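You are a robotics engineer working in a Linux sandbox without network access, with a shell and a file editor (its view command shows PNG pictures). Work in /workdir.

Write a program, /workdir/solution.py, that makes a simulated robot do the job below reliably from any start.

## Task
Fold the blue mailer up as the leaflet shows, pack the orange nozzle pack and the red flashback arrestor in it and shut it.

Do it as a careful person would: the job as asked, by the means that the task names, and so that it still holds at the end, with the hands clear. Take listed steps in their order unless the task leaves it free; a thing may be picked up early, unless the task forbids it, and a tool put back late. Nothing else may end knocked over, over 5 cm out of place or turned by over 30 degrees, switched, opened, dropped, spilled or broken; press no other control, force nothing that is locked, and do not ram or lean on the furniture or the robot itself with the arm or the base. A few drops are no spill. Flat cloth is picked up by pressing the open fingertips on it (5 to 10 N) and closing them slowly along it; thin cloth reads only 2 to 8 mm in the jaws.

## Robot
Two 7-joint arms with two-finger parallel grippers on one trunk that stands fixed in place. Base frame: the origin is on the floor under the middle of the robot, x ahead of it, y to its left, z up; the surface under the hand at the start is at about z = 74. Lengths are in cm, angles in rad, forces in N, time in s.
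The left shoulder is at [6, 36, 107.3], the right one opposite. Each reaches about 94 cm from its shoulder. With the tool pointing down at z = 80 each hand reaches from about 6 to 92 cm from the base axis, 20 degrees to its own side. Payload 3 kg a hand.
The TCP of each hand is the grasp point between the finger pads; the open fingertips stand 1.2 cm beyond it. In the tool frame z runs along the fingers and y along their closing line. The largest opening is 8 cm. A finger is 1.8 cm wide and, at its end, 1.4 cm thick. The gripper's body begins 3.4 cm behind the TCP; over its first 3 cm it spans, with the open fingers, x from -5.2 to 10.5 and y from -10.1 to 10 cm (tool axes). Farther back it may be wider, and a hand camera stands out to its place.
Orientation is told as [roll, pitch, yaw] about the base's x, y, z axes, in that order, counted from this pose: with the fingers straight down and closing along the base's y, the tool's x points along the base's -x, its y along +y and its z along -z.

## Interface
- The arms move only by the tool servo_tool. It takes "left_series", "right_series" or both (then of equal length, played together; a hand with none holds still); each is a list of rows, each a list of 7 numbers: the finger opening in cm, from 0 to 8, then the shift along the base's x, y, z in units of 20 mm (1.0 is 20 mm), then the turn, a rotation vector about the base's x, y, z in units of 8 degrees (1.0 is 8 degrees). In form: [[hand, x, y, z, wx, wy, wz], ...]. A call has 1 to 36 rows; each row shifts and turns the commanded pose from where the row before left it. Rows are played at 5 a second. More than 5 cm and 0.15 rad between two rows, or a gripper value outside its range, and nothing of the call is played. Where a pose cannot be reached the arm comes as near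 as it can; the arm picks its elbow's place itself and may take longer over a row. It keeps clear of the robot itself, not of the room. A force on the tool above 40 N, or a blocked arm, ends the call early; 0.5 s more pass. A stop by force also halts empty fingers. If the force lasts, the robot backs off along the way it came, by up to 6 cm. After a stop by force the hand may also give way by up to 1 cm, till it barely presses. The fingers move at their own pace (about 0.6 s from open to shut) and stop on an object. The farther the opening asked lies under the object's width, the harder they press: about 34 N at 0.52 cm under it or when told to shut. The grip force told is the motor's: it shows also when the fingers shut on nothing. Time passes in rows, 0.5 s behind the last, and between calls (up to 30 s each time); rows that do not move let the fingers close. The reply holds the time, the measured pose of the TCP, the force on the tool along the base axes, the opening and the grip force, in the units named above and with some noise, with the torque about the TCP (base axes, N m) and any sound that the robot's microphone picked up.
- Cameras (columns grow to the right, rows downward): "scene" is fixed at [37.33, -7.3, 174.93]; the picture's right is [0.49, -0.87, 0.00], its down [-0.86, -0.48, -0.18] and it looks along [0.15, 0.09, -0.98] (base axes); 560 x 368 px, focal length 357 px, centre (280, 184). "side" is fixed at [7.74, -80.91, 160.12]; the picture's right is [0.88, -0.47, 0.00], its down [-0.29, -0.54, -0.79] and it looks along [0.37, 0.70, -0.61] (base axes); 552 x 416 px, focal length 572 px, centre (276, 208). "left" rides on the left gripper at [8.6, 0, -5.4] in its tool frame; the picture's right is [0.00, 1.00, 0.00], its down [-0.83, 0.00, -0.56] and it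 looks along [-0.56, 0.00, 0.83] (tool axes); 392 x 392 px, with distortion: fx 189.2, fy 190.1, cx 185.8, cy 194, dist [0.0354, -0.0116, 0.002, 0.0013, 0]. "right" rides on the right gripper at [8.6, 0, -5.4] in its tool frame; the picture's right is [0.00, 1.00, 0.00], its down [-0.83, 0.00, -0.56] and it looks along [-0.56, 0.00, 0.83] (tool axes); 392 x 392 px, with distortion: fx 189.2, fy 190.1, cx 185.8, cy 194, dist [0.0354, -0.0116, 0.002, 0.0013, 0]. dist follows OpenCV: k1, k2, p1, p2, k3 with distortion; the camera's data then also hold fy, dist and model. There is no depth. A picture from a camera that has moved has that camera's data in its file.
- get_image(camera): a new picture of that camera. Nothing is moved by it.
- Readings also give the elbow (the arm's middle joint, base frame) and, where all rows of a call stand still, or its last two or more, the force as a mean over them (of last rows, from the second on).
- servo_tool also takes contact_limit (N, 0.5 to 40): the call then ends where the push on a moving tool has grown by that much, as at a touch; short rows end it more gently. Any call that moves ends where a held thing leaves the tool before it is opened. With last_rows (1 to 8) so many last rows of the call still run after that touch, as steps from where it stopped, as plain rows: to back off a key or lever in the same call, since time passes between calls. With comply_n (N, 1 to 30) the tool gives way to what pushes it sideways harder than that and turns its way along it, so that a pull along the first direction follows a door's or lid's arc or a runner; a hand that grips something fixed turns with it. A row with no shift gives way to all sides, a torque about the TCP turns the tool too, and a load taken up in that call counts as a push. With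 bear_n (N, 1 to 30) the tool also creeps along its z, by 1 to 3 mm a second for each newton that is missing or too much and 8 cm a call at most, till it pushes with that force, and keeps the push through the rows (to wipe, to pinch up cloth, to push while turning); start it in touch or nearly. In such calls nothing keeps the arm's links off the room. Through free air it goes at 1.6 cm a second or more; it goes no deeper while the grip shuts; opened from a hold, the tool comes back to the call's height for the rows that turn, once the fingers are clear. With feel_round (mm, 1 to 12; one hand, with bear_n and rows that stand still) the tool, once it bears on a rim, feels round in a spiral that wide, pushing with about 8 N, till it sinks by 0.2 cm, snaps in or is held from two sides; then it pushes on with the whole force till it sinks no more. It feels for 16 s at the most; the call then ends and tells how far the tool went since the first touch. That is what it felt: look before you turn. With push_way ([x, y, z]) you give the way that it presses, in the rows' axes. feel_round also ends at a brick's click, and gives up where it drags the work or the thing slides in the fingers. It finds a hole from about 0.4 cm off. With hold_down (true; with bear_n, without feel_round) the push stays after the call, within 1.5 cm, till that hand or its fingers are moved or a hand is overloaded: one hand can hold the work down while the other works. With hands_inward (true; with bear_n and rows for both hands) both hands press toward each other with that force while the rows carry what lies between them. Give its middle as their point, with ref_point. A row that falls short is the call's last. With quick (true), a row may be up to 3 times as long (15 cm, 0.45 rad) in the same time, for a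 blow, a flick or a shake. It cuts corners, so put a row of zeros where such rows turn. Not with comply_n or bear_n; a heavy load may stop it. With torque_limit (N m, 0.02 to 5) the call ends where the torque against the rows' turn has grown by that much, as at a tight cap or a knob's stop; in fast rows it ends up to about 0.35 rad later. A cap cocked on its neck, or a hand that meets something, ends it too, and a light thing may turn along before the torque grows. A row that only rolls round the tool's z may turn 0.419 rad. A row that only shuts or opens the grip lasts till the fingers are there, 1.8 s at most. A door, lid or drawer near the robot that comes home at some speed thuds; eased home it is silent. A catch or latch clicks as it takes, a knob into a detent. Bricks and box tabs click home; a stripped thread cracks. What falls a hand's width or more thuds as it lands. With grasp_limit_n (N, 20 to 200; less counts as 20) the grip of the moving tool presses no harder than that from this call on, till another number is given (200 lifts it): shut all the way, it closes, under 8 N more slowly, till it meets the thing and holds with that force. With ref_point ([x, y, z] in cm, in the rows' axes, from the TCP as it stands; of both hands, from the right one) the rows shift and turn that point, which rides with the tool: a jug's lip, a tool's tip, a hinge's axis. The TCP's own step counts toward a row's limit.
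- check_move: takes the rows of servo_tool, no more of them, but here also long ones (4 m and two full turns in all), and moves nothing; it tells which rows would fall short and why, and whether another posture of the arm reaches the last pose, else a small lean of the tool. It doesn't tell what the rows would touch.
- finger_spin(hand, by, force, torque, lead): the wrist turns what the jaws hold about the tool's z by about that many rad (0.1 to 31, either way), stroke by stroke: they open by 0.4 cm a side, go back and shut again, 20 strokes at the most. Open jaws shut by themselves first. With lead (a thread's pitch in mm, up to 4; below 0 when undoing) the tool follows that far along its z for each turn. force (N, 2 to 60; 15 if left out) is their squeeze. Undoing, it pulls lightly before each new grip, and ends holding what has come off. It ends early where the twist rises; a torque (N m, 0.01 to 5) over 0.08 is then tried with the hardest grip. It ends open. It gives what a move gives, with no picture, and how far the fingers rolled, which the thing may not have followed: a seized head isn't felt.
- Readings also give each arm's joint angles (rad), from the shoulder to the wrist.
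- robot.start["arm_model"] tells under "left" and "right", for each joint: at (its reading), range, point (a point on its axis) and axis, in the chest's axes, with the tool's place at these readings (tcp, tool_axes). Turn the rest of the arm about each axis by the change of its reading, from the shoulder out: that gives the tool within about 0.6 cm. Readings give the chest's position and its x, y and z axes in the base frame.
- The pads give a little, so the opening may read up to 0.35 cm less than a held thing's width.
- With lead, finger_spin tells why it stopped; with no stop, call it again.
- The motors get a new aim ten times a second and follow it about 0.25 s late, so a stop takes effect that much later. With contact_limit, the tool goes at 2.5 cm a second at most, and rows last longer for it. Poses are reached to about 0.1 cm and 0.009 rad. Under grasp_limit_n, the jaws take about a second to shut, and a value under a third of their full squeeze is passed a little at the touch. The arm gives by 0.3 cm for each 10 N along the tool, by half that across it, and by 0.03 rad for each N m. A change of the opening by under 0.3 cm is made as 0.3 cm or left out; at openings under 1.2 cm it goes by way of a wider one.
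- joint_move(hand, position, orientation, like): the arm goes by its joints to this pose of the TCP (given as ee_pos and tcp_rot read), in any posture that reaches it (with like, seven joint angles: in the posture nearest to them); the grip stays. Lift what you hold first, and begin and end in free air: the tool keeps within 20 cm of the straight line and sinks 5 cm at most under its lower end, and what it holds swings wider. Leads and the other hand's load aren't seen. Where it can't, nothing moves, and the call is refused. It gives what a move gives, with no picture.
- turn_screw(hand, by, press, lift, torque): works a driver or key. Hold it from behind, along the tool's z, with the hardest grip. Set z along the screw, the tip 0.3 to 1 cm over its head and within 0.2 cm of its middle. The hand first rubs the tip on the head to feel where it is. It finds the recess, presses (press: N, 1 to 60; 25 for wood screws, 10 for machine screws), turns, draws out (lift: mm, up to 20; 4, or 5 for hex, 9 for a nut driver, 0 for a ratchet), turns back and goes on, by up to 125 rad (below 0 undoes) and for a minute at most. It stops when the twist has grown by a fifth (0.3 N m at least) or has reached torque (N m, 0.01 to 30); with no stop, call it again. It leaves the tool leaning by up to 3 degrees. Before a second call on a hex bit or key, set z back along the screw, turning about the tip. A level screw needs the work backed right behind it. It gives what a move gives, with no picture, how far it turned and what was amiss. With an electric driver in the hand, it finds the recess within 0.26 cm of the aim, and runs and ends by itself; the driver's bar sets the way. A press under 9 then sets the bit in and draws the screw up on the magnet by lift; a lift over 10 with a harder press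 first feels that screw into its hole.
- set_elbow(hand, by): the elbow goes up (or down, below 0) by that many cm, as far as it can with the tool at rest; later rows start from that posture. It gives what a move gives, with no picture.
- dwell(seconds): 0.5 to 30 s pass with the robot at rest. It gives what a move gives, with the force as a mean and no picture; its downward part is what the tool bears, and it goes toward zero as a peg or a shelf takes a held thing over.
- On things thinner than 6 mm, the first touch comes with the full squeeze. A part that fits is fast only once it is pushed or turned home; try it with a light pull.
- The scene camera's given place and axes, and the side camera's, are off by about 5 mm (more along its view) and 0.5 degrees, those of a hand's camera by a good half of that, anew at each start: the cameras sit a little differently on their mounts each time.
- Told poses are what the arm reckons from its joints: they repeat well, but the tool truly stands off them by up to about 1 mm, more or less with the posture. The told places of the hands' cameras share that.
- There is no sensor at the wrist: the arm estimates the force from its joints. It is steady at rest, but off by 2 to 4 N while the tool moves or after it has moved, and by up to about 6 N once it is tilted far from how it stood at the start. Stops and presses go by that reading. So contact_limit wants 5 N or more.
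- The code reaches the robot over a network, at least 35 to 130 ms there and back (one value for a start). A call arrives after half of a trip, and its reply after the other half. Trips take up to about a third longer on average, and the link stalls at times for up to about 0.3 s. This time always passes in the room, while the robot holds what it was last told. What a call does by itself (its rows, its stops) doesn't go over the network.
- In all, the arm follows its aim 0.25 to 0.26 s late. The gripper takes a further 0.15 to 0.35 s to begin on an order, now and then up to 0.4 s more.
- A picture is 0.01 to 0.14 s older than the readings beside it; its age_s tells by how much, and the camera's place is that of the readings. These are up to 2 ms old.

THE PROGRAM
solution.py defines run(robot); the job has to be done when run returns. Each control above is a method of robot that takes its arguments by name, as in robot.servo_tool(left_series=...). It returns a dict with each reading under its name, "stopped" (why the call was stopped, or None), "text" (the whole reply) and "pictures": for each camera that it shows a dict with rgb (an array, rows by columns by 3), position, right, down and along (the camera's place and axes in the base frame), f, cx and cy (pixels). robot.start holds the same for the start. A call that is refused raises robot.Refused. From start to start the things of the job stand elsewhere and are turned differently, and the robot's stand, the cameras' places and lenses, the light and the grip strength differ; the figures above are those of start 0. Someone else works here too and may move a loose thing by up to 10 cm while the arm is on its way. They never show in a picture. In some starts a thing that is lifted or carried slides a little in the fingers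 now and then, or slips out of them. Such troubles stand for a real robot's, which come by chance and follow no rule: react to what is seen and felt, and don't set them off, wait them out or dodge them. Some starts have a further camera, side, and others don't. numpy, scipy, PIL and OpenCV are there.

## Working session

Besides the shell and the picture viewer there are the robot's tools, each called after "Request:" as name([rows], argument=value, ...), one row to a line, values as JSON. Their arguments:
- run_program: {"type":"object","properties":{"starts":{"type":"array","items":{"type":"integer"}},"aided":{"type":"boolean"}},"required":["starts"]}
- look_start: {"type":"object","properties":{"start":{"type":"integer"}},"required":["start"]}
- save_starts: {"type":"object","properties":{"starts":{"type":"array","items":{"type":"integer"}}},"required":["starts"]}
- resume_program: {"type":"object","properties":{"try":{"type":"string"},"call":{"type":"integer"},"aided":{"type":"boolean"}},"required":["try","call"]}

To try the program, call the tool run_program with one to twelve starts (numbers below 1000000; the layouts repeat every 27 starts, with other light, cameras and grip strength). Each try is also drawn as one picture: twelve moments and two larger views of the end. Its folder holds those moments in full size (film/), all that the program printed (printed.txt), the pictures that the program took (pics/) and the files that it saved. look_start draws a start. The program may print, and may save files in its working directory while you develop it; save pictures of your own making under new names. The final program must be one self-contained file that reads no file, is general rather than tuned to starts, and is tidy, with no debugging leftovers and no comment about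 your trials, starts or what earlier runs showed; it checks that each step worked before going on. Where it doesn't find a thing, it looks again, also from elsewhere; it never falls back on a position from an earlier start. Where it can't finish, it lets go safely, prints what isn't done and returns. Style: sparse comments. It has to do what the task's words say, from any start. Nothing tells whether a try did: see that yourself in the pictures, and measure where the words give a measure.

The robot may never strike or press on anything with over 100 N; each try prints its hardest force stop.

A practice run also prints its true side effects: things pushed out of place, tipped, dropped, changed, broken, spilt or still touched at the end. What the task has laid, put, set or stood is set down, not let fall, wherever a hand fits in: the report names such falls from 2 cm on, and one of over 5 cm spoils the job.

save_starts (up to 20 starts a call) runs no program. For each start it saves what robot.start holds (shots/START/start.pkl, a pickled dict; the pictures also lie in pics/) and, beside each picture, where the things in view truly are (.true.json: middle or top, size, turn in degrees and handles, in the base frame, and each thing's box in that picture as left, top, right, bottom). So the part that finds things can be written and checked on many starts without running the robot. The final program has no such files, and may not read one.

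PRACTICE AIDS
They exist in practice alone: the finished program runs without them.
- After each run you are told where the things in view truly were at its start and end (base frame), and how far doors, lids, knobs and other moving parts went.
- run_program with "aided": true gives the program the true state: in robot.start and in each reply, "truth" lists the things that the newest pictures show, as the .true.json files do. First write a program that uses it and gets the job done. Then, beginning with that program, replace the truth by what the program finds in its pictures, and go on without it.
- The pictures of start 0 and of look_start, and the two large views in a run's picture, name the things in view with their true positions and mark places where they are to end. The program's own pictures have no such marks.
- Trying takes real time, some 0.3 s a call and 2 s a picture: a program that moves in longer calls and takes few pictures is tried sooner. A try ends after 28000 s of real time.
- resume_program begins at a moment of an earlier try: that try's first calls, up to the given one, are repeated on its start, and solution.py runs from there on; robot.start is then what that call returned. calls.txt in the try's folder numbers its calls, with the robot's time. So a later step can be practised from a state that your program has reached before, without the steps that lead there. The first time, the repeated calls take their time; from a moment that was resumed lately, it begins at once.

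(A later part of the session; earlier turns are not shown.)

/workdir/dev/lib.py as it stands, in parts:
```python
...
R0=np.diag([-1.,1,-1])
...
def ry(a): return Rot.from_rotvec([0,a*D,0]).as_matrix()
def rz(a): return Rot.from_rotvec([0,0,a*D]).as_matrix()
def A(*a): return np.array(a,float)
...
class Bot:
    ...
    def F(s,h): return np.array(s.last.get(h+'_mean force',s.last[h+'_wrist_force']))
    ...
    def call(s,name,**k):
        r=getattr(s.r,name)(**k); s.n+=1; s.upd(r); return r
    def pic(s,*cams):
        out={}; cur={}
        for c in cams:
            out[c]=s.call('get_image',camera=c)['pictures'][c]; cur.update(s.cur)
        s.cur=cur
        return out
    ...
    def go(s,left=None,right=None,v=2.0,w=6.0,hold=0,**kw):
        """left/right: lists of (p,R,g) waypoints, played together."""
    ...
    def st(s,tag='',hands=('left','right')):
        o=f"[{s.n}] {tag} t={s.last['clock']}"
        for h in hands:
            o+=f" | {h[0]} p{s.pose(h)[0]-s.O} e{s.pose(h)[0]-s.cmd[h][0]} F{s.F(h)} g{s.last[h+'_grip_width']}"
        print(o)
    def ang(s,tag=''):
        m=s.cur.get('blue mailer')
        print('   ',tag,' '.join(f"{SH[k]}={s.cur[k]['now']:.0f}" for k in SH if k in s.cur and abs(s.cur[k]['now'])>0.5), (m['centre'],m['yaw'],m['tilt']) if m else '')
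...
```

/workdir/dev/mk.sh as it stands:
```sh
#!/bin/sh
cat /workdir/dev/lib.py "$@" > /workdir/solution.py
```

```bash
cd /workdir; for r in 006_start7 007_start24 008_start0 009_start0; do echo == $r; sed -n '/^def run/,$p' runs/$r/solution.py | cut -c1-220; cut -c1-200 runs/$r/printed.txt | head -70; done | head -230
```

```text
== 006_start7
def run(robot):
    b=Bot(robot); c=b.tr['blue mailer']['centre']; O=b.O=A(c[0],c[1],74.0)
    Rr=ry(-35)@R0
    b.go(left=(O+A(4,0,20),ry(20)@rz(-90)@R0,0),right=(O+A(-24,-22,20),R0,0),v=3)
    b.go(left=(O+A(4,0,2.5),),hold=2); b.st('low')
    b.go(left=(O+A(4,0,0.5),),v=0.15,contact_limit=5); b.st('l touch')
    b.go(left=(None,),hold=3,bear_n=8,push_way=[0,0,-1])
    b.go(left=(b.cmd['left'][0]+A(-10,0,0),),v=0.5,bear_n=8,push_way=[0,0,-1]); b.st('dragged')
    b.go(left=(None,),hold=3,bear_n=25,hold_down=True,push_way=[0,0,-1]); b.st('l hold'); 
    b.pic('scene','side'); b.ang()
    c=b.tr['blue mailer']['centre']; O=b.O=A(c[0],c[1],74.0)
    b.go(right=[(O+A(-17,-20,5),Rr),(O+A(-16,-7,-1),),(O+A(-12.3,-7,-1),)],hold=3); b.st('under'); b.pic('side','right'); b.ang()
    for z in (-0.5,0,0.5,1,2):
        b.go(right=(O+A(-12.3,-7,z),),v=0.2,hold=4); b.st('z',['right']); b.ang()
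    def at(a,r=4.8):
        return O+A(-6.15-r*np.cos(a*D),-7,0.15+r*np.sin(a*D))+A(-np.sin(a*D),0,-np.cos(a*D))*1.5
    for a in (45,70,90,110,130):
        b.go(right=[(at(x),) for x in range(20,a+1,5)],v=0.5,hold=4); b.st(f'a {a}',['right']); b.pic('right'); b.ang()
        b.go(right=[(at(x),) for x in range(a-5,15,-5)],v=0.5,hold=2); b.ang('back')
        b.call('dwell',seconds=5); b.ang('5 s')
    b.call('dwell',seconds=30); b.ang('35 s')
    b.call('dwell',seconds=30); b.ang('65 s')
    b.pic('scene','side')
[2] low t=6.5 | l p[4.04 0.07 2.48] e[ 0.04  0.07 -0.02] F[ 0.36 -0.29  1.77] g0.0 | r p[-24.04 -22.09  20.01] e[-0.04 -0.09  0.01] F[0.47 0.08 0.8 ] g0.0
  STOP stopped in row 9 (left hand): the force on the tool changed by as much as was asked; the c
[3] l touch t=8.8 | l p[4.06 0.05 1.77] e[0. 0. 0.] F[-0.2 -0.1  2.7] g0.0 | r p[-24.04 -22.09  20.01] e[-0.04 -0.09  0.01] F[0.5 0.1 0.7] g0.0
[5] dragged t=14.8 | l p[-5.84  0.01  1.77] e[0. 0. 0.] F[5.2 0.2 7.2] g0.0 | r p[-24.04 -22.09  20.01] e[-0.04 -0.09  0.01] F[0.4 0.1 0.8] g0.0
[6] l hold t=16.2 | l p[-5.82  0.    1.54] e[0. 0. 0.] F[-0.07  4.15 21.64] g0.0 | r p[-24.08 -22.08  20.03] e[-0.08 -0.08  0.03] F[0.43 0.08 0.85] g0.0
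     F=0 B=0 Lid=-0 lFe=0 lBe=0 lO=0 lT=-0 lI=-0 rFe=0 rBe=0 rO=0 rT=-0 ([50.4, 7.8, 74.1], -90.0, 0)
  STOP stopped in row 20 (left hand): the force on the tool passed its limit at 40 N (the reading
[9] under t=22.3 | l p[1.28 0.18 1.77] e[ 0.   -0.02  0.23] F[-1.29  3.74 31.04] g0.0 | r p[-12.7   -7.03  -1.11] e[0. 0. 0.] F[-4.27  1.44  0.72] g0.0
     F=1 B=0 Lid=-0 lFe=0 lBe=0 lO=0 lT=-0 rFe=0 rBe=0 rO=0 rT=-0 rI=-0 ([50.6, 7.7, 74.1], -89.0, 0)
  NOTE ['stops so far: 1, the hardest at 40 N']
[12] z t=24.6 | r p[-12.41  -7.02  -0.51] e[-0.11 -0.02 -0.01] F[-2.98  0.04  0.28] g0.0
     F=5 B=0 Lid=-0 lFe=0 lBe=0 lO=0 lT=-0 rFe=0 rBe=0 rO=0 rT=-0 rI=-0 ([50.7, 7.8, 74.2], -89.0, 0)
  NOTE ['stops so far: 1, the hardest at 40 N']
[13] z t=26.6 | r p[-12.33  -7.04  -0.02] e[-0.03 -0.04 -0.02] F[-2.32  1.81 -1.09] g0.0
     F=7 B=1 Lid=-0 lFe=0 lBe=0 lO=0 lT=-0 rFe=0 rBe=0 rO=0 rT=-0 rI=-0 ([50.8, 7.7, 74.2], -89.0, 1)
  NOTE ['stops so far: 1, the hardest at 40 N']
[14] z t=28.6 | r p[-12.38  -7.03   0.48] e[-0.08 -0.03 -0.02] F[-3.35  0.35 -2.83] g0.0
     F=8 B=2 Lid=-0 lFe=0 lBe=0 lO=0 lT=-0 rFe=0 rBe=0 rO=0 rT=-0 rI=-0 ([50.8, 7.7, 74.3], -89.0, 2)
  NOTE ['stops so far: 1, the hardest at 40 N']
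[15] z t=30.6 | r p[-12.35  -6.98   0.93] e[-0.05  0.02 -0.07] F[-1.73  0.09 -2.72] g0.0
     F=10 B=2 Lid=-0 lFe=0 lBe=0 lO=0 lT=-0 rFe=0 rBe=0 rO=0 rT=-0 rI=-0 ([50.8, 7.7, 74.4], -89.0, 2)
  NOTE ['stops so far: 1, the hardest at 40 N']
[16] z t=32.9 | r p[-12.32  -7.01   1.92] e[-0.02 -0.01 -0.08] F[-0.14  2.01 -3.95] g0.0
     F=12 B=4 Lid=-0 lFe=0 lBe=0 lO=0 lT=-0 rFe=0 rBe=0 rO=0 rT=-0 rI=-0 ([50.8, 7.7, 74.6], -89.0, 4)
  NOTE ['stops so far: 1, the hardest at 40 N']
[17] a 45 t=36.1 | r p[-10.83  -7.01   2.53] e[-0.23 -0.01  0.05] F[-7.58 -1.12 -1.05] g0.0
     F=25 B=2 Lid=0 lFe=0 lBe=0 lO=0 lT=-0 rFe=0 rBe=0 rO=0 rT=-0 rI=-0 ([51.5, 7.9, 74.4], -87.0, 2)
  NOTE ['stops so far: 1, the hardest at 40 N']
    back F=16 B=0 Lid=0 lFe=0 lBe=0 lO=0 lT=-0 rFe=0 rBe=0 rO=0 rT=-0 rI=-0 ([51.5, 7.9, 74.1], -87.0, 0)
    5 s F=16 B=0 Lid=0 lFe=0 lBe=0 lO=0 lT=-0 rFe=0 rBe=0 rO=0 rT=-0 rI=-0 ([51.5, 7.9, 74.1], -87.0, 0)
  NOTE ['stops so far: 1, the hardest at 40 N']
[21] a 70 t=47.3 | r p[-9.29 -6.96  4.26] e[-0.09  0.04  0.11] F[-4.53  2.11 -1.12] g0.0
     F=50 B=1 Lid=0 lFe=0 lBe=0 lO=0 lT=-0 rFe=0 rBe=0 rO=0 rT=-0 rI=-0 ([51.5, 7.9, 74.3], -87.0, 1)
  NOTE ['stops so far: 1, the hardest at 40 N']
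    back F=16 B=-0 Lid=0 lFe=0 lBe=0 lO=0 lT=-0 rFe=0 rBe=0 rO=0 rT=-0 rI=-0 ([51.4, 7.9, 74.1], -87.0, 0)
    5 s F=16 B=0 Lid=-0 lFe=0 lBe=0 lO=0 lT=-0 rFe=0 rBe=0 rO=0 rT=-0 rI=-0 ([51.4, 7.9, 74.1], -87.0, 0)
  NOTE ['stops so far: 1, the hardest at 40 N']
[25] a 90 t=60.3 | r p[-7.77 -7.    4.94] e[-0.12  0.   -0.01] F[-4.47  0.64 -1.39] g0.0
     F=65 B=2 Lid=-0 lFe=0 lBe=0 lO=0 lT=-0 rFe=0 rBe=0 rO=0 rT=-0 rI=-0 ([51.6, 7.8, 74.4], -86.0, 2)
  NOTE ['stops so far: 1, the hardest at 40 N']
    back F=32 B=0 Lid=-0 lFe=0 lBe=0 lO=0 lT=-0 rFe=0 rBe=0 rO=0 rT=-0 rI=-0 ([51.4, 7.8, 74.1], -86.0, 0)
    5 s F=32 B=0 Lid=-0 lFe=0 lBe=0 lO=0 lT=-0 rFe=0 rBe=0 rO=0 rT=-0 rI=-0 ([51.4, 7.8, 74.1], -86.0, 0)
  NOTE ['stops so far: 1, the hardest at 40 N']
[29] a 110 t=74.9 | r p[-5.98 -7.    5.31] e[-0.06  0.    0.14] F[-4.24 -0.18 -0.7 ] g0.0
     F=92 B=0 Lid=-0 lFe=0 lBe=0 lO=0 lT=-0 rFe=0 rBe=0 rO=0 rT=-0 rI=-0 ([51.6, 7.7, 74.1], -85.0, 0)
  NOTE ['stops so far: 1, the hardest at 40 N']
    back F=46 B=0 Lid=0 lFe=0 lBe=0 lO=0 lT=-0 rFe=0 rBe=0 rO=0 rT=-0 rI=-0 ([51.5, 7.8, 74.1], -86.0, 0)
    5 s F=46 B=0 Lid=-0 lFe=0 lBe=0 lO=0 lT=-0 rFe=0 rBe=0 rO=0 rT=-0 rI=-0 ([51.5, 7.8, 74.1], -86.0, 0)
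  NOTE ['stops so far: 1, the hardest at 40 N']
[33] a 130 t=91.1 | r p[-4.96 -6.67  5.3 ] e[-0.75  0.33  0.51] F[-21.09  -4.3    9.22] g0.0
     F=92 B=0 Lid=-0 lFe=0 lBe=0 lO=0 lT=-0 rFe=0 rBe=0 rO=0 rT=-0 rI=-0 ([52.3, 7.9, 74.1], -83.0, 0)
  NOTE ['stops so far: 1, the hardest at 40 N']
    back F=50 B=0 Lid=0 lFe=0 lBe=0 lO=0 lT=0 lI=-0 rFe=0 rBe=0 rO=0 rT=-0 ([52.0, 7.7, 74.1], -82.0, 0)
    5 s F=50 B=0 Lid=-0 lFe=-0 lBe=0 lO=0 lT=0 lI=-0 rFe=0 rBe=0 rO=0 rT=-0 ([52.0, 7.7, 74.1], -82.0, 0)
    35 s F=50 B=0 Lid=-0 lFe=-0 lBe=0 lO=0 lT=-0 lI=-0 rFe=0 rBe=0 rO=0 rT=-0 ([52.0, 7.7, 74.1], -82.0, 0)
    65 s F=50 B=0 Lid=-0 lFe=-0 lBe=0 lO=0 lT=-0 lI=-0 rFe=0 rBe=0 rO=0 rT=-0 ([52.0, 7.7, 74.1], -82.0, 0)
== 007_start24
def run(robot):
    b=Bot(robot); O=b.O=A(0,0,74.0)
    out=[]; b.quiet=True
    pts=np.array([[x,y,z] for x in (-5.2,5) for y in (-10.1,10.1) for z in (-3.4,-9)]+[[10.5,y,z] for y in(-2.5,2.5) for z in (-3.4,-9)]+[[x,y,1.2] for x in(-1,1) for y in (-1.4,1.4)])
    P=A(48,-38,0)
    b.go(right=(A(48,-38,95),R0,0),v=3)
    tests=[(0,0)]+[(0,a) for a in (5,10,15,20,25,30,40,50,60,70,80)]+[(180,a) for a in (5,10,20,30,40,50,60,65,70,75,80)]+[(90,a) for a in (5,10,15,20,25,30,40,50,60)]+[(270,a) for a in (10,20,30,45,60)]+[(az,a) for az i
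    for az,a in tests:
        n=A(np.sin(a*D)*np.cos(az*D),np.sin(a*D)*np.sin(az*D),np.cos(a*D))
        # lean always toward the right rear
        Rt=Rot.from_rotvec(a*D*A(np.sin(az*D),-np.cos(az*D),0)).as_matrix()
        R=R0@Rt
        if a>0:
            z=R[:,2]; R=rz(60-np.arctan2(z[1],z[0])/D)@R
        h=-(pts@R.T)[:,2].min()
        try: b.jm('right',P+A(0,0,74+14+h),R)
        except robot.Refused as e: print(az,a,'refused'); continue
        b.go(right=(P+A(0,0,74+h+0.7),),v=3,hold=2)
        s=b.go(right=(P+A(0,0,74+0.2),),v=0.12 if h<3 else 0.2,contact_limit=5)
        b.go(right=(None,),hold=2)
        p,Rm=b.pose('right'); out.append((az,a,p,Rm,b.F('right')))
        print(az,a,'h=%.2f'%(p[2]-74),Rm.T@A(0,0,-1),b.F('right'),bool(s))
        b.go(right=(P+A(0,0,74+14+h),),v=4)
    pickle.dump(out,open('probe.pkl','wb'))
    print('.'*2500)
0 0 h=1.25 [0. 0. 1.] [ 0.08 -0.08  1.1 ] True
0 5 h=1.31 [0.08 0.   1.  ] [-2.34 -0.63 -0.93] True
0 10 h=1.37 [ 0.17 -0.    0.99] [-1.69 -0.56 -1.28] True
0 15 h=1.42 [0.26 0.   0.97] [-0.06  1.05 -0.49] True
0 20 h=1.48 [ 0.34 -0.    0.94] [-1.64 -0.73 -0.18] True
0 25 h=1.48 [0.42 0.   0.91] [-0.39 -0.92  0.71] True
0 30 h=1.53 [0.5  0.   0.87] [-1.21 -1.03 -2.16] True
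0 40 h=2.40 [ 0.64 -0.    0.77] [-0.07 -1.19 -1.25] True
0 50 h=4.12 [ 0.76 -0.    0.65] [2.41 0.22 0.41] True
0 60 h=5.93 [ 0.86 -0.    0.51] [ 0.5  -2.19 -1.06] True
0 70 h=7.86 [ 0.94 -0.    0.34] [ 1.44 -2.47 -0.66] True
0 80 h=9.54 [0.98 0.   0.18] [ 3.65 -0.38 -2.27] True
180 5 h=1.31 [-0.09  0.    1.  ] [-1.63 -0.57 -1.03] True
180 10 h=1.38 [-0.17  0.    0.99] [-1.17 -2.    0.2 ] True
180 20 h=1.46 [-0.34  0.    0.94] [ 0.37 -0.54 -2.01] True
180 30 h=1.53 [-0.5  -0.    0.87] [ 0.57 -1.75 -0.84] True
180 40 h=1.51 [-0.64  0.    0.77] [ 0.93 -2.63 -0.22] True
180 50 h=1.48 [-0.76 -0.    0.64] [-2.04 -1.42 -1.86] True
180 60 h=2.23 [-0.86 -0.    0.5 ] [-0.66 -1.78 -1.21] True
180 65 h=2.81 [-0.91 -0.    0.42] [-0.08 -1.14 -2.08] True
180 70 h=3.36 [-0.94 -0.    0.34] [-0.54 -1.77 -0.97] True
180 75 h=3.88 [-0.97 -0.    0.26] [-0.12  0.71 -1.29] True
180 80 h=4.33 [-0.98 -0.    0.18] [ 0.59 -0.11 -3.45] True
90 5 h=1.35 [0.   0.08 1.  ] [-0.69 -2.46 -0.73] True
90 10 h=1.47 [0.   0.17 0.99] [-0.5  -2.18 -1.18] True
90 15 h=1.56 [0.01 0.26 0.97] [-0.91 -0.69  1.1 ] True
90 20 h=1.64 [0.   0.34 0.94] [-0.5  -0.1  -2.41] True
90 25 h=1.71 [0.   0.42 0.91] [-1.46 -1.25 -0.15] True
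90 30 h=1.80 [0.   0.5  0.87] [-3.07 -2.57 -1.2 ] True
90 40 h=3.33 [0.   0.64 0.77] [ 1.09 -1.65 -1.74] True
90 50 h=4.93 [-0.    0.76  0.65] [-0.49 -1.49 -1.77] True
90 60 h=6.56 [0.   0.86 0.5 ] [ 0.08 -1.93 -2.27] True
270 10 h=1.46 [ 0.   -0.17  0.99] [-0.54 -1.97 -1.17] True
270 20 h=1.66 [-0.   -0.34  0.94] [-0.37 -0.97  0.31] True
270 30 h=1.78 [-0.   -0.5   0.87] [-0.11 -2.94  0.17] True
270 45 h=4.16 [-0.   -0.7   0.71] [ 0.12 -0.79  0.09] True
270 60 h=6.50 [ 0.   -0.86  0.5 ] [ 0.59 -2.02  0.77] True
45 20 h=1.72 [0.24 0.24 0.94] [-1.82 -1.39  0.82] True
45 35 h=1.98 [0.41 0.4  0.82] [ 0.27 -1.43 -0.39] True
45 50 h=3.24 [0.54 0.54 0.64] [-0.26 -1.28 -0.42] True
45 65 h=5.34 [0.64 0.64 0.42] [-0.5  -0.7  -3.48] True
135 20 h=1.71 [-0.24  0.24  0.94] [-0.83 -2.56 -0.48] True
135 35 h=1.95 [-0.41  0.4   0.82] [-2.14 -1.08 -1.04] True
135 50 h=3.51 [-0.54  0.54  0.64] [-0.27 -0.99 -0.01] True
135 65 h=6.25 [-0.64  0.64  0.42] [ 2.04 -1.29 -2.2 ] True
160 20 h=1.60 [-0.32  0.12  0.94] [-0.64 -0.2  -0.39] True
160 35 h=1.76 [-0.54  0.19  0.82] [ 0.36 -2.52 -0.53] True
160 50 h=1.80 [-0.72  0.26  0.64] [ 0.19 -2.86 -3.4 ] True
160 65 h=3.02 [-0.85  0.31  0.42] [ 2.32 -1.16 -1.65] True
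200 20 h=1.60 [-0.32 -0.12  0.94] [-0.12  0.68 -1.93] True
200 35 h=1.80 [-0.54 -0.2   0.82] [-1.53 -0.93 -0.54] True
200 50 h=1.82 [-0.72 -0.26  0.65] [-1.03 -0.71 -1.94] True
200 65 h=3.04 [-0.85 -0.31  0.42] [ 0.62 -0.43 -1.48] True
225 20 h=1.73 [-0.24 -0.24  0.94] [-0.09 -1.62 -1.05] True
225 35 h=1.97 [-0.4  -0.4   0.82] [ 0.7  -0.98 -2.31] True
225 50 h=3.19 [-0.54 -0.54  0.65] [-0.83 -3.06  0.79] True
225 65 h=5.45 [-0.64 -0.64  0.42] [-0.61 -2.05 -0.28] True
315 20 h=1.73 [ 0.24 -0.24  0.94] [-2.12 -1.19  0.98] True
315 35 h=1.96 [ 0.41 -0.4   0.82] [-0.64 -1.53  0.06] True
315 50 h=3.53 [ 0.54 -0.54  0.65] [ 0.99 -0.37  0.86] True
315 65 h=5.46 [ 0.64 -0.64  0.43] [ 0.69 -0.88  0.16] True
........................................................................................................................................................................................................
== 008_start0
def run(robot):
    b=Bot(robot); c=b.tr['blue mailer']['centre']; O=b.O=A(c[0],c[1],74.0)
    b.go(left=(A(52,20,102),rz(-90)@R0,8),right=(A(52,-12,90),R0,3),v=3,hold=2)
    b.go(right=(A(52,-6,86),),hold=1)
    for yaw in (0,45,90):
        b.go(right=(None,rz(yaw)@R0),hold=2); b.pic('left')
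    Rl=rx(-30)@rz(-90)@R0; Rr=rx(0)@ry(-3)@rz(90)@R0
    b.go(left=(O+A(0,8,20),Rl,8),right=(O+A(-10,-9,15),Rr,8),v=3)
    zl=tipz(Rl,8)+0.3
    b.go(left=(O+A(0,6,zl+1),),right=(O+A(-9.5,-7,3),),hold=2)
    b.go(left=(O+A(0,6,zl-0.5),),v=0.3,hold=3); b.st('l hold'); 
    b.pic('scene'); b.ang()
    z=tipz(Rr,8)
    b.go(right=(O+A(-9.2,-7,z+0.03),),v=0.5,hold=3); b.st('down')
    b.go(right=(None,),hold=6,bear_n=10,push_way=[1,0,0]); b.st('bear'); b.ang()
    b.pic('right')
    H=O+A(-6.15,0,0.15); p0,R1=b.cmd['right']
    for a in (3,6,10,15,20,30):
        Q=ry(a); b.go(right=(H+Q@(p0-H),R1),v=0.1,bear_n=10,push_way=list(Q@A(1,0,0))); b.st('up',['right']); b.ang()
    b.pic('right')
[11] l hold t=19.2 | l p[0.05 5.99 1.79] e[ 0.05 -0.01  0.48] F[-3.13  1.35 12.31] g7.98 | r p[-9.5  -7.05  3.04] e[ 0.   -0.05  0.04] F[ 0.25 -0.06  0.54] g8.01
     F=0 B=0 lFe=0 lBe=0 lO=0 lT=-0 lI=-0 lW=0 rFe=-0 rO=-0 rT=-0 rI=-0 ([47.5, 8.0, 74.1], -90.0, 0)
[13] down t=21.2 | l p[0.05 5.99 1.79] e[ 0.05 -0.01  0.48] F[-3.04  1.35 12.21] g7.98 | r p[-9.19 -7.08  1.56] e[ 0.01 -0.08  0.03] F[ 0.22 -0.41  0.35] g8.01
[14] bear t=23.2 | l p[0.17 6.07 1.78] e[0.17 0.07 0.47] F[-1.24  1.68 11.46] g8.01 | r p[-8.02 -7.16  1.49] e[0. 0. 0.] F[-3.98 -1.44  1.4 ] g8.01
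     F=0 B=0 lFe=0 lBe=0 lO=0 lT=-0 lI=-0 rFe=0 rBe=0 rO=0 rT=-0 rI=-0 ([47.8, 8.1, 74.1], -89.0, 0)
[16] up t=24.4 | r p[-7.78 -7.17  1.53] e[0. 0. 0.] F[-6.5 -3.7  1. ] g8.01
     F=0 B=-0 lFe=0 lBe=0 lO=0 lT=-0 lI=-0 rFe=0 rBe=0 rO=0 rT=-0 rI=-0 ([48.0, 8.2, 74.1], -88.0, 0)
[17] up t=25.4 | r p[-7.63 -7.15  1.6 ] e[0. 0. 0.] F[-4.6 -2.3 -0.3] g8.01
     F=1 B=0 lFe=0 lBe=0 lO=0 lT=-0 lI=-0 rFe=0 rBe=0 rO=0 rT=-0 rI=-0 ([48.1, 8.2, 74.1], -88.0, 0)
[18] up t=26.6 | r p[-7.36 -7.04  1.82] e[0. 0. 0.] F[-4.   0.1 -0.9] g8.01
     F=2 B=0 lFe=0 lBe=0 lO=0 lT=-0 lI=-0 rFe=0 rBe=0 rO=0 rT=0 rI=-0 ([48.3, 8.3, 74.1], -87.0, 0)
[19] up t=27.8 | r p[-6.95 -7.15  1.86] e[0. 0. 0.] F[-1.   0.  -1.1] g8.01
     F=1 B=0 lFe=0 lBe=0 lO=0 lT=-0 lI=-0 rFe=0 rBe=0 rO=0 rT=0 rI=-0 ([48.4, 8.3, 74.1], -86.0, 0)
[20] up t=29.6 | r p[-6.33 -7.11  1.7 ] e[0. 0. 0.] F[-3.6  0.5  4.1] g8.01
     F=0 B=0 lFe=0 lBe=0 lO=0 lT=-0 lI=-0 rFe=0 rBe=0 rO=0 rT=-0 rI=-0 ([48.4, 8.3, 74.1], -86.0, 0)
[21] up t=32.2 | r p[-6.08 -7.16  1.71] e[0. 0. 0.] F[-3.2  2.6  4.6] g8.01
     F=0 B=0 lFe=0 lBe=0 lO=0 lT=-0 lI=-0 rFe=0 rBe=0 rO=0 rT=-0 rI=-0 ([48.4, 8.3, 74.1], -86.0, 0)
== 009_start0
def run(robot):
    b=Bot(robot); c=b.tr['blue mailer']['centre']; O=b.O=A(c[0],c[1],74.0)
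    Rl=rx(-40)@rz(-90)@R0; Rr=rx(15)@ry(-2.5)@rz(90)@R0
    b.go(left=(O+A(0,8,20),Rl,8),right=(O+A(-10,-9,15),Rr,8),v=3)
    zl=tipz(Rl,8)+0.3
    b.go(left=(O+A(0,4,zl+1),),right=(O+A(-9.2,-4,3),),hold=2)
    b.go(left=(O+A(0,4,zl-0.9),),v=0.3,hold=3); b.st('l hold'); 
    b.pic('scene'); b.ang()
    z=tipz(Rr,8)
    b.go(right=(O+A(-9.0,-4,z+0.03),),v=0.5,hold=3); b.st('down')
    x0=-12.45+4.05
    for dx in (0,0.2,0.4,0.6):
        b.go(right=(O+A(x0+dx,-4,z+0.03),),v=0.2,hold=3); b.st('push')
    b.ang()
    for a in (2,4,6,10,15,20,25,30,35,40):
        b.go(right=(O+A(x0+0.6+a*0.01+6.3*(1-np.cos(a*D)),-4,z+0.03+6.3*np.sin(a*D)),),v=0.15,hold=2); b.st(f'up {a}',['right']); b.ang()
    b.pic('right')
[3] l hold t=9.5 | l p[0.17 3.85 1.82] e[ 0.17 -0.15  0.91] F[-5.79 -2.44 27.3 ] g8.01 | r p[-9.3  -3.95  3.07] e[-0.1   0.05  0.07] F[-0.34 -0.46  1.78] g8.01
     lT=1 ([47.5, 8.0, 74.1], -90.0, 0)
[5] down t=11.4 | l p[0.18 3.86 1.82] e[ 0.18 -0.14  0.91] F[-5.67 -2.48 27.34] g8.01 | r p[-9.1  -3.91  1.73] e[-0.1   0.09  0.06] F[ 0.17  0.92 -0.14] g8.01
[6] push t=13.2 | l p[0.18 3.86 1.82] e[ 0.18 -0.14  0.91] F[-5.44 -2.37 27.19] g8.01 | r p[-8.51 -3.93  1.71] e[-0.11  0.07  0.04] F[-1.08 -0.44  0.27] g8.01
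[7] push t=14.6 | l p[0.25 3.91 1.82] e[ 0.25 -0.09  0.91] F[-3.46 -2.83 26.53] g8.01 | r p[-8.4  -3.94  1.71] e[-0.2   0.06  0.04] F[-4.59 -1.81 -0.15] g8.01
[8] push t=16.0 | l p[0.29 3.94 1.82] e[ 0.29 -0.06  0.91] F[-2.06 -2.77 25.92] g7.98 | r p[-8.27 -3.97  1.71] e[-0.27  0.03  0.04] F[-5.65 -2.82  0.37] g8.01
```

```bash
cd /workdir; tail -5 runs/006_start7/calls.txt | cut -c1-150; cat > dev/e6.py <<'E'
def run(robot):
    b=Bot(robot); b.O=A(0,0,74)
    b.go(left=(b.cmd['left'][0]+A(0,0,12),),right=(b.cmd['right'][0]+A(-3,0,0),),v=3)
    b.go(left=(A(45,35,104),R0),right=[(b.cmd['right'][0]+A(-3,0,10),),(A(38,-15,100),R0)],v=4)
    def frame():
        b.pic('scene'); m=b.tr['blue mailer']; c=m['centre']; b.O=A(c[0],c[1],74.0); b.ang(); return b.O,rz(m['yaw']+90)
    def at(a,r=5.3,t=None,off=0):
        t=a if t is None else t
        return O+Q@A(-6.15-r*np.cos(a*D)+off*np.sin(a*D),-4.5,0.15+r*np.sin(a*D)+off*np.cos(a*D)), Q@ry(t-90)@rz(90)@R0
    for amax,hold in ((88,20),(88,30),(100,0),(110,0),(120,0),(120,20)):
        O,Q=frame(); a0=b.tr['blue mailer front wall']['now']; t=max(a0,66)
        p,R=at(a0,t=t)
        b.go(right=[(p-R[:,2]*6,R,4),(p,)],v=2,hold=1)
        b.go(right=(None,None,0),hold=3,grasp_limit_n=30); b.st('grip',['right']); b.ang()
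        for a in list(range(int(t)+5,amax,10))+[amax]:
            b.go(right=at(a),v=0.5,w=3,hold=2); b.st(f'a{a}',['right']); b.ang()
        for k in range(hold//10):
            b.call('dwell',seconds=10); print(b.last['right_ft_torque'],b.F('right')); b.ang()
        b.go(right=[at(a) for a in range(amax,74,-5)],v=.5,w=3)
        b.go(right=(None,None,5),hold=3)
        p,R=b.cmd['right']; b.go(right=[(p-R[:,2]*6,),(A(38,-15,100),R0)],v=3)
        print('AFTER',amax,hold); frame()
E
dev/mk.sh dev/e6.py
```

```text
36 102.2 s dwell
37 132.7 s dwell
38 163.3 s dwell
39 163.4 s get_image
40 163.5 s get_image
```

Request:
resume_program(try="006_start7", call=40, aided=true)

```text
start 7: the program ran to its end; ended at 389 s after 78 calls; force stops 1, the hardest at 40 N; side effects: none; picture: runs/013_start7/film.png
truly, at the start (base frame, cm): blue mailer middle [57.5, 8.0, 74.1], turned -90.0 degrees; orange nozzle pack middle [63.2, 45.4, 74.9], turned -151.0 degrees; blue mailer inside top [57.9, 8.0, 74.3], turned -90.0 degrees; red flashback arrestor middle [65.4, -21.4, 75.0], turned 17.0 degrees; blue mailer right inner wall middle [57.5, -11.9, 74.1], turned to 0.0 degrees (shut 90.0, open 0.0); blue mailer right wall top middle [57.5, -8.5, 74.1], turned to 0.0 degrees (shut 90.0, open 0.0); blue mailer right front ear middle [48.3, -4.2, 74.1], turned to -0.0 degrees (shut 90.0, open 0.0); blue mailer right outer wall middle [57.5, -5.0, 74.1], turned to 0.0 degrees (shut 90.0, open 0.0); blue mailer left inner wall middle [57.5, 27.9, 74.1], turned to 0.0 degrees (shut 90.0, open 0.0); blue mailer left wall top middle [57.5, 24.5, 74.1], turned to 0.0 degrees (shut 90.0, open 0.0); blue mailer left front ear middle [48.3, 20.3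, 74.1], turned to -0.0 degrees (shut 90.0, open 0.0); blue mailer left outer wall middle [57.5, 21.0, 74.1], turned to 0.0 degrees (shut 90.0, open 0.0); blue mailer right back ear middle [66.7, -4.2, 74.1], turned to 0.0 degrees (shut 90.0, open 0.0); blue mailer front wall middle [48.2, 8.0, 74.1], turned to 0.0 degrees (shut 90.0, open 0.0); blue mailer left back ear middle [66.7, 20.3, 74.1], turned to 0.0 degrees (shut 90.0, open 0.0); blue mailer back wall middle [66.8, 8.0, 74.1], turned to -0.0 degrees (shut 90.0, open 0.0)
truly, at the end (base frame, cm): blue mailer middle [50.1, 7.4, 74.2], turned -80.0 degrees; orange nozzle pack middle [63.2, 45.4, 74.9], turned -151.0 degrees; blue mailer inside top [50.5, 7.4, 74.3], turned -80.0 degrees; red flashback arrestor middle [65.4, -21.4, 75.0], turned 17.0 degrees; blue mailer right front ear middle [45.2, -5.9, 77.0], turned to -0.0 degrees (shut 90.0, open 0.0); blue mailer right inner wall middle [53.5, -12.3, 74.2], turned to -0.0 degrees (shut 90.0, open 0.0); blue mailer right wall top middle [52.9, -8.9, 74.2], turned to -0.0 degrees (shut 90.0, open 0.0); blue mailer left inner wall middle [46.7, 27.0, 74.2], turned to -0.0 degrees (shut 90.0, open 0.0); blue mailer right outer wall middle [52.3, -5.4, 74.2], turned to 0.1 degrees (shut 90.0, open 0.0); blue mailer front wall middle [43.0, 6.1, 77.1], turned to 70.5 degrees (shut 90.0, open 0.0); blue mailer left wall top middle [47.3, 23.6, 74.2], turned to -0.0 degrees (shut 90.0, open 0.0); blue mailer left front ear middle [41.0, 18.2, 77.0], turned to -0.0 degrees (shut 90.0, open 0.0); blue mailer left outer wall middle [47.9, 20.2, 74.2], turned to 0.0 degrees (shut 90.0, open 0.0); blue mailer left back ear middle [57.1, 21.0, 74.2], turned to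 0.2 degrees (shut 90.0, open 0.0); blue mailer right back ear middle [61.3, -3.1, 74.2], turned to 0.2 degrees (shut 90.0, open 0.0); blue mailer left lid wing middle [66.5, 21.4, 74.2], turned to 0.3 degrees (shut 90.0, open 0.0)
truly, parts that move: blue mailer right inner wall turns from 90 (shut) to 0 (open) degrees: 0 at the start, 0 to 0 on the way, -0 at the end; blue mailer right wall top turns from 90 (shut) to 0 (open) degrees: 0 at the start, 0 to 0 on the way, -0 at the end; blue mailer right front ear turns from 90 (shut) to 0 (open) degrees: -0 at the start, -0 to -0 on the way, -0 at the end; blue mailer right outer wall turns from 90 (shut) to 0 (open) degrees: 0 at the start, 0 to 0.3 on the way, 0.1 at the end; blue mailer left inner wall turns from 90 (shut) to 0 (open) degrees: 0 at the start, 0 to 0 on the way, -0 at the end; blue mailer left wall top turns from 90 (shut) to 0 (open) degrees: 0 at the start, 0 to 0 on the way, -0 at the end; blue mailer left front ear turns from 90 (shut) to 0 (open) degrees: -0 at the start, -0 to -0 on the way, -0 at the end; blue mailer left outer wall turns from 90 (shut) to 0 (open) degrees: 0 at the start, 0 to 0.4 on the way, 0 at the end
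 0)
[45] a101 t=300.4 | r p[-4.62 -5.05  4.94] e[-0.34  0.27 -0.41] F[-0.28 -0.73  4.23] g0.28
     F=100 ([51.1, 7.6, 74.1], -80.0, 0)
[46] a110 t=302.0 | r p[-3.84 -4.91  4.72] e[-0.35  0.27 -0.41] F[-0.31 -1.28  2.78] g0.28
     F=109 ([51.1, 7.6, 74.1], -80.0, 0)
AFTER 110 0
     F=59 ([50.9, 7.5, 74.2], -80.0, 0)
     F=59 ([50.9, 7.5, 74.2], -80.0, 0)
[53] grip t=318.9 | r p[-8.26 -5.77  4.59] e[-0.32  0.2  -0.12] F[1.92 0.5  6.41] g0.31
     F=62 ([50.3, 7.5, 74.2], -80.0, 0)
[54] a71 t=320.4 | r p[-7.48 -5.63  4.84] e[-0.51  0.17 -0.32] F[-0.88 -0.89  7.19] g0.28
     F=70 ([50.5, 7.5, 74.2], -80.0, 0)
[55] a81 t=322.4 | r p[-6.61 -5.46  5.06] e[-0.52  0.18 -0.32] F[-1.56 -0.8   4.11] g0.28
     F=80 ([50.5, 7.5, 74.1], -80.0, 0)
[56] a91 t=324.2 | r p[-5.66 -5.33  5.15] e[-0.48  0.15 -0.3 ] F[-1.11 -0.28  4.93] g0.28
     F=90 ([50.5, 7.5, 74.2], -80.0, 0)
[57] a101 t=326.0 | r p[-4.74 -5.18  5.06] e[-0.46  0.14 -0.29] F[-1.43  0.97  6.65] g0.28
     F=101 ([50.6, 7.5, 74.1], -80.0, 0)
[58] a111 t=327.8 | r p[-3.87 -4.99  4.8 ] e[-0.47  0.18 -0.3 ] F[-0.47 -0.18  7.3 ] g0.28
     F=111 ([50.6, 7.5, 74.1], -80.0, 0)
[59] a120 t=329.3 | r p[-3.14 -4.89  4.47] e[-0.47  0.15 -0.27] F[-2.13 -2.06  6.34] g0.28
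     F=120 ([50.6, 7.5, 74.1], -80.0, 0)
AFTER 120 0
     F=66 ([50.5, 7.5, 74.2], -80.0, 0)
     F=66 ([50.5, 7.5, 74.2], -80.0, 0)
[66] grip t=347.0 | r p[-7.86 -5.7   4.78] e[-0.45  0.18 -0.21] F[ 0.94 -0.5   2.55] g0.28
     F=65 ([50.2, 7.4, 74.2], -80.0, 0)
[67] a71 t=348.4 | r p[-7.43 -5.62  4.97] e[-0.46  0.18 -0.19] F[-0.84  2.1   3.68] g0.28
     F=70 ([50.1, 7.4, 74.2], -80.0, 0)
[68] a81 t=350.1 | r p[-6.55 -5.54  5.19] e[-0.46  0.1  -0.19] F[-1.05  1.51  4.96] g0.28
     F=80 ([50.1, 7.4, 74.2], -80.0, 0)
[69] a91 t=351.9 | r p[-5.64 -5.36  5.27] e[-0.46  0.12 -0.18] F[-1.34 -1.2   5.38] g0.28
     F=91 ([50.1, 7.4, 74.1], -80.0, 0)
[70] a101 t=353.7 | r p[-4.71 -5.21  5.19] e[-0.43  0.11 -0.16] F[-0.64  0.07  7.32] g0.28
     F=101 ([50.2, 7.4, 74.1], -80.0, 0)
[71] a111 t=355.4 | r p[-3.84 -5.06  4.95] e[-0.44  0.11 -0.15] F[-1.95 -0.76  4.08] g0.28
     F=111 ([50.2, 7.4, 74.2], -80.0, 0)
[72] a120 t=357.0 | r p[-3.07 -4.9   4.59] e[-0.4   0.14 -0.15] F[-0.43  1.    5.31] g0.28
     F=120 ([50.2, 7.4, 74.1], -80.0, 0)
[-0.25, 0.02, -0.03] [-0.32  0.89  5.26]
     F=120 ([50.2, 7.4, 74.1], -80.0, 0)
[-0.25, 0.02, -0.03] [-0.32  0.91  5.25]
     F=120 ([50.2, 7.4, 74.1], -80.0, 0)
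AFTER 120 20
     F=70 ([50.1, 7.4, 74.2], -80.0, 0)
```

```bash
cd /workdir; grep -v NOTE runs/013_start7/printed.txt | cut -c1-150 | head -80
```

```text
     F=50 ([52.0, 7.7, 74.1], -82.0, 0)
[5] grip t=176.7 | r p[-8.8  -5.65  3.96] e[ 0.02  0.13 -0.26] F[2.5  0.2  7.12] g0.53
     F=55 ([51.3, 7.7, 74.2], -82.0, 0)
[6] a71 t=178.5 | r p[-7.3  -5.48  4.52] e[-0.13  0.07 -0.64] F[-0.07  0.22  2.01] g0.28
     F=70 ([51.7, 7.7, 74.1], -82.0, 0)
[7] a81 t=180.3 | r p[-6.41 -5.38  4.71] e[-0.13  0.05 -0.67] F[-0.64  0.96  1.81] g0.28
     F=80 ([51.8, 7.8, 74.2], -82.0, 0)
[8] a88 t=181.8 | r p[-5.77 -5.23  4.83] e[-0.12  0.11 -0.62] F[-1.09  0.65  2.14] g0.28
     F=87 ([51.9, 7.8, 74.2], -82.0, 0)
[0.09, 0.13, -0.24] [-0.53  0.66  1.6 ]
     F=87 ([51.9, 7.8, 74.2], -82.0, 0)
[-0.18, 0.06, -0.28] [-0.18  0.35  0.89]
     F=87 ([51.9, 7.8, 74.2], -82.0, 0)
AFTER 88 20
     F=50 ([52.0, 7.8, 74.2], -81.0, 0)
     F=50 ([52.0, 7.8, 74.2], -81.0, 0)
[17] grip t=217.8 | r p[-8.8  -5.69  3.88] e[-0.09  0.25 -0.35] F[1.32 0.59 5.91] g0.64
     F=51 ([51.6, 7.7, 74.2], -82.0, 0)
[18] a71 t=219.6 | r p[-7.3  -5.48  4.63] e[-0.23  0.2  -0.53] F[-3.24  0.58  5.57] g0.27
     F=69 ([51.9, 7.7, 74.2], -81.0, 0)
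[19] a81 t=221.4 | r p[-6.38 -5.37  4.88] e[-0.19  0.17 -0.5 ] F[-1.72  1.02  7.04] g0.27
     F=79 ([51.9, 7.8, 74.1], -81.0, 0)
[20] a88 t=222.9 | r p[-5.76 -5.23  4.94] e[-0.21  0.21 -0.51] F[0.55 0.78 6.12] g0.27
     F=86 ([51.9, 7.8, 74.1], -81.0, 0)
[0.16, 0.01, -0.04] [0.29 1.31 6.08]
     F=87 ([51.9, 7.8, 74.1], -81.0, 0)
[-0.39, -0.08, -0.25] [0.19 1.37 6.1 ]
     F=87 ([51.9, 7.8, 74.1], -81.0, 0)
[-0.45, -0.09, -0.25] [0.09 1.34 6.13]
     F=87 ([51.9, 7.8, 74.1], -81.0, 0)
AFTER 88 30
     F=50 ([51.9, 7.7, 74.2], -80.0, 0)
     F=50 ([51.9, 7.7, 74.2], -80.0, 0)
[30] grip t=270.1 | r p[-8.65 -5.8   4.  ] e[-0.05  0.29 -0.23] F[2.08 0.35 6.86] g0.49
     F=56 ([51.1, 7.7, 74.2], -80.0, 0)
[31] a71 t=271.9 | r p[-7.24 -5.67  4.51] e[-0.27  0.13 -0.65] F[-0.71  0.96  0.94] g0.27
     F=70 ([51.6, 7.7, 74.2], -80.0, 0)
[32] a81 t=273.7 | r p[-6.35 -5.5   4.72] e[-0.26  0.14 -0.66] F[-1.37 -0.79  1.31] g0.27
     F=80 ([51.7, 7.8, 74.2], -80.0, 0)
[33] a91 t=275.4 | r p[-5.46 -5.31  4.82] e[-0.28  0.17 -0.63] F[-0.33  0.1   2.53] g0.27
     F=89 ([51.8, 7.8, 74.2], -80.0, 0)
[34] a100 t=277.0 | r p[-4.61 -5.2   4.76] e[-0.24  0.14 -0.61] F[-1.16  0.6   2.44] g0.27
     F=99 ([51.9, 7.8, 74.1], -80.0, 0)
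AFTER 100 0
     F=54 ([51.2, 7.6, 74.2], -80.0, 0)
     F=54 ([51.2, 7.6, 74.2], -80.0, 0)
[41] grip t=293.4 | r p[-8.58 -5.65  4.25] e[-0.2   0.4  -0.16] F[1.89 1.37 6.49] g0.46
     F=57 ([50.6, 7.5, 74.2], -80.0, 0)
[42] a71 t=295.1 | r p[-7.36 -5.53  4.71] e[-0.39  0.27 -0.45] F[-1.82  0.62  2.34] g0.28
     F=70 ([50.8, 7.6, 74.2], -80.0, 0)
[43] a81 t=296.9 | r p[-6.52 -5.36  4.94] e[-0.43  0.28 -0.44] F[-1.55 -0.46  0.69] g0.28
     F=80 ([50.8, 7.6, 74.2], -80.0, 0)
[44] a91 t=298.7 | r p[-5.55 -5.19  5.01] e[-0.37  0.29 -0.44] F[ 0.32 -0.22  2.26] g0.28
     F=90 ([51.0, 7.6, 74.2], -80.0, 0)
[45] a101 t=300.4 | r p[-4.62 -5.05  4.94] e[-0.34  0.27 -0.41] F[-0.28 -0.73  4.23] g0.28
     F=100 ([51.1, 7.6, 74.1], -80.0, 0)
[46] a110 t=302.0 | r p[-3.84 -4.91  4.72] e[-0.35  0.27 -0.41] F[-0.31 -1.28  2.78] g0.28
     F=109 ([51.1, 7.6, 74.1], -80.0, 0)
AFTER 110 0
     F=59 ([50.9, 7.5, 74.2], -80.0, 0)
     F=59 ([50.9, 7.5, 74.2], -80.0, 0)
[53] grip t=318.9 | r p[-8.26 -5.77  4.59] e[-0.32  0.2  -0.12] F[1.92 0.5  6.41] g0.31
     F=62 ([50.3, 7.5, 74.2], -80.0, 0)
[54] a71 t=320.4 | r p[-7.48 -5.63  4.84] e[-0.51  0.17 -0.32] F[-0.88 -0.89  7.19] g0.28
     F=70 ([50.5, 7.5, 74.2], -80.0, 0)
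[55] a81 t=322.4 | r p[-6.61 -5.46  5.06] e[-0.52  0.18 -0.32] F[-1.56 -0.8   4.11] g0.28
     F=80 ([50.5, 7.5, 74.1], -80.0, 0)
[56] a91 t=324.2 | r p[-5.66 -5.33  5.15] e[-0.48  0.15 -0.3 ] F[-1.11 -0.28  4.93] g0.28
     F=90 ([50.5, 7.5, 74.2], -80.0, 0)
[57] a101 t=326.0 | r p[-4.74 -5.18  5.06] e[-0.46  0.14 -0.29] F[-1.43  0.97  6.65] g0.28
     F=101 ([50.6, 7.5, 74.1], -80.0, 0)
[58] a111 t=327.8 | r p[-3.87 -4.99  4.8 ] e[-0.47  0.18 -0.3 ] F[-0.47 -0.18  7.3 ] g0.28
     F=111 ([50.6, 7.5, 74.1], -80.0, 0)
[59] a120 t=329.3 | r p[-3.14 -4.89  4.47] e[-0.47  0.15 -0.27] F[-2.13 -2.06  6.34] g0.28
     F=120 ([50.6, 7.5, 74.1], -80.0, 0)
AFTER 120 0
     F=66 ([50.5, 7.5, 74.2], -80.0, 0)
     F=66 ([50.5, 7.5, 74.2], -80.0, 0)
[66] grip t=347.0 | r p[-7.86 -5.7   4.78] e[-0.45  0.18 -0.21] F[ 0.94 -0.5   2.55] g0.28
     F=65 ([50.2, 7.4, 74.2], -80.0, 0)
```

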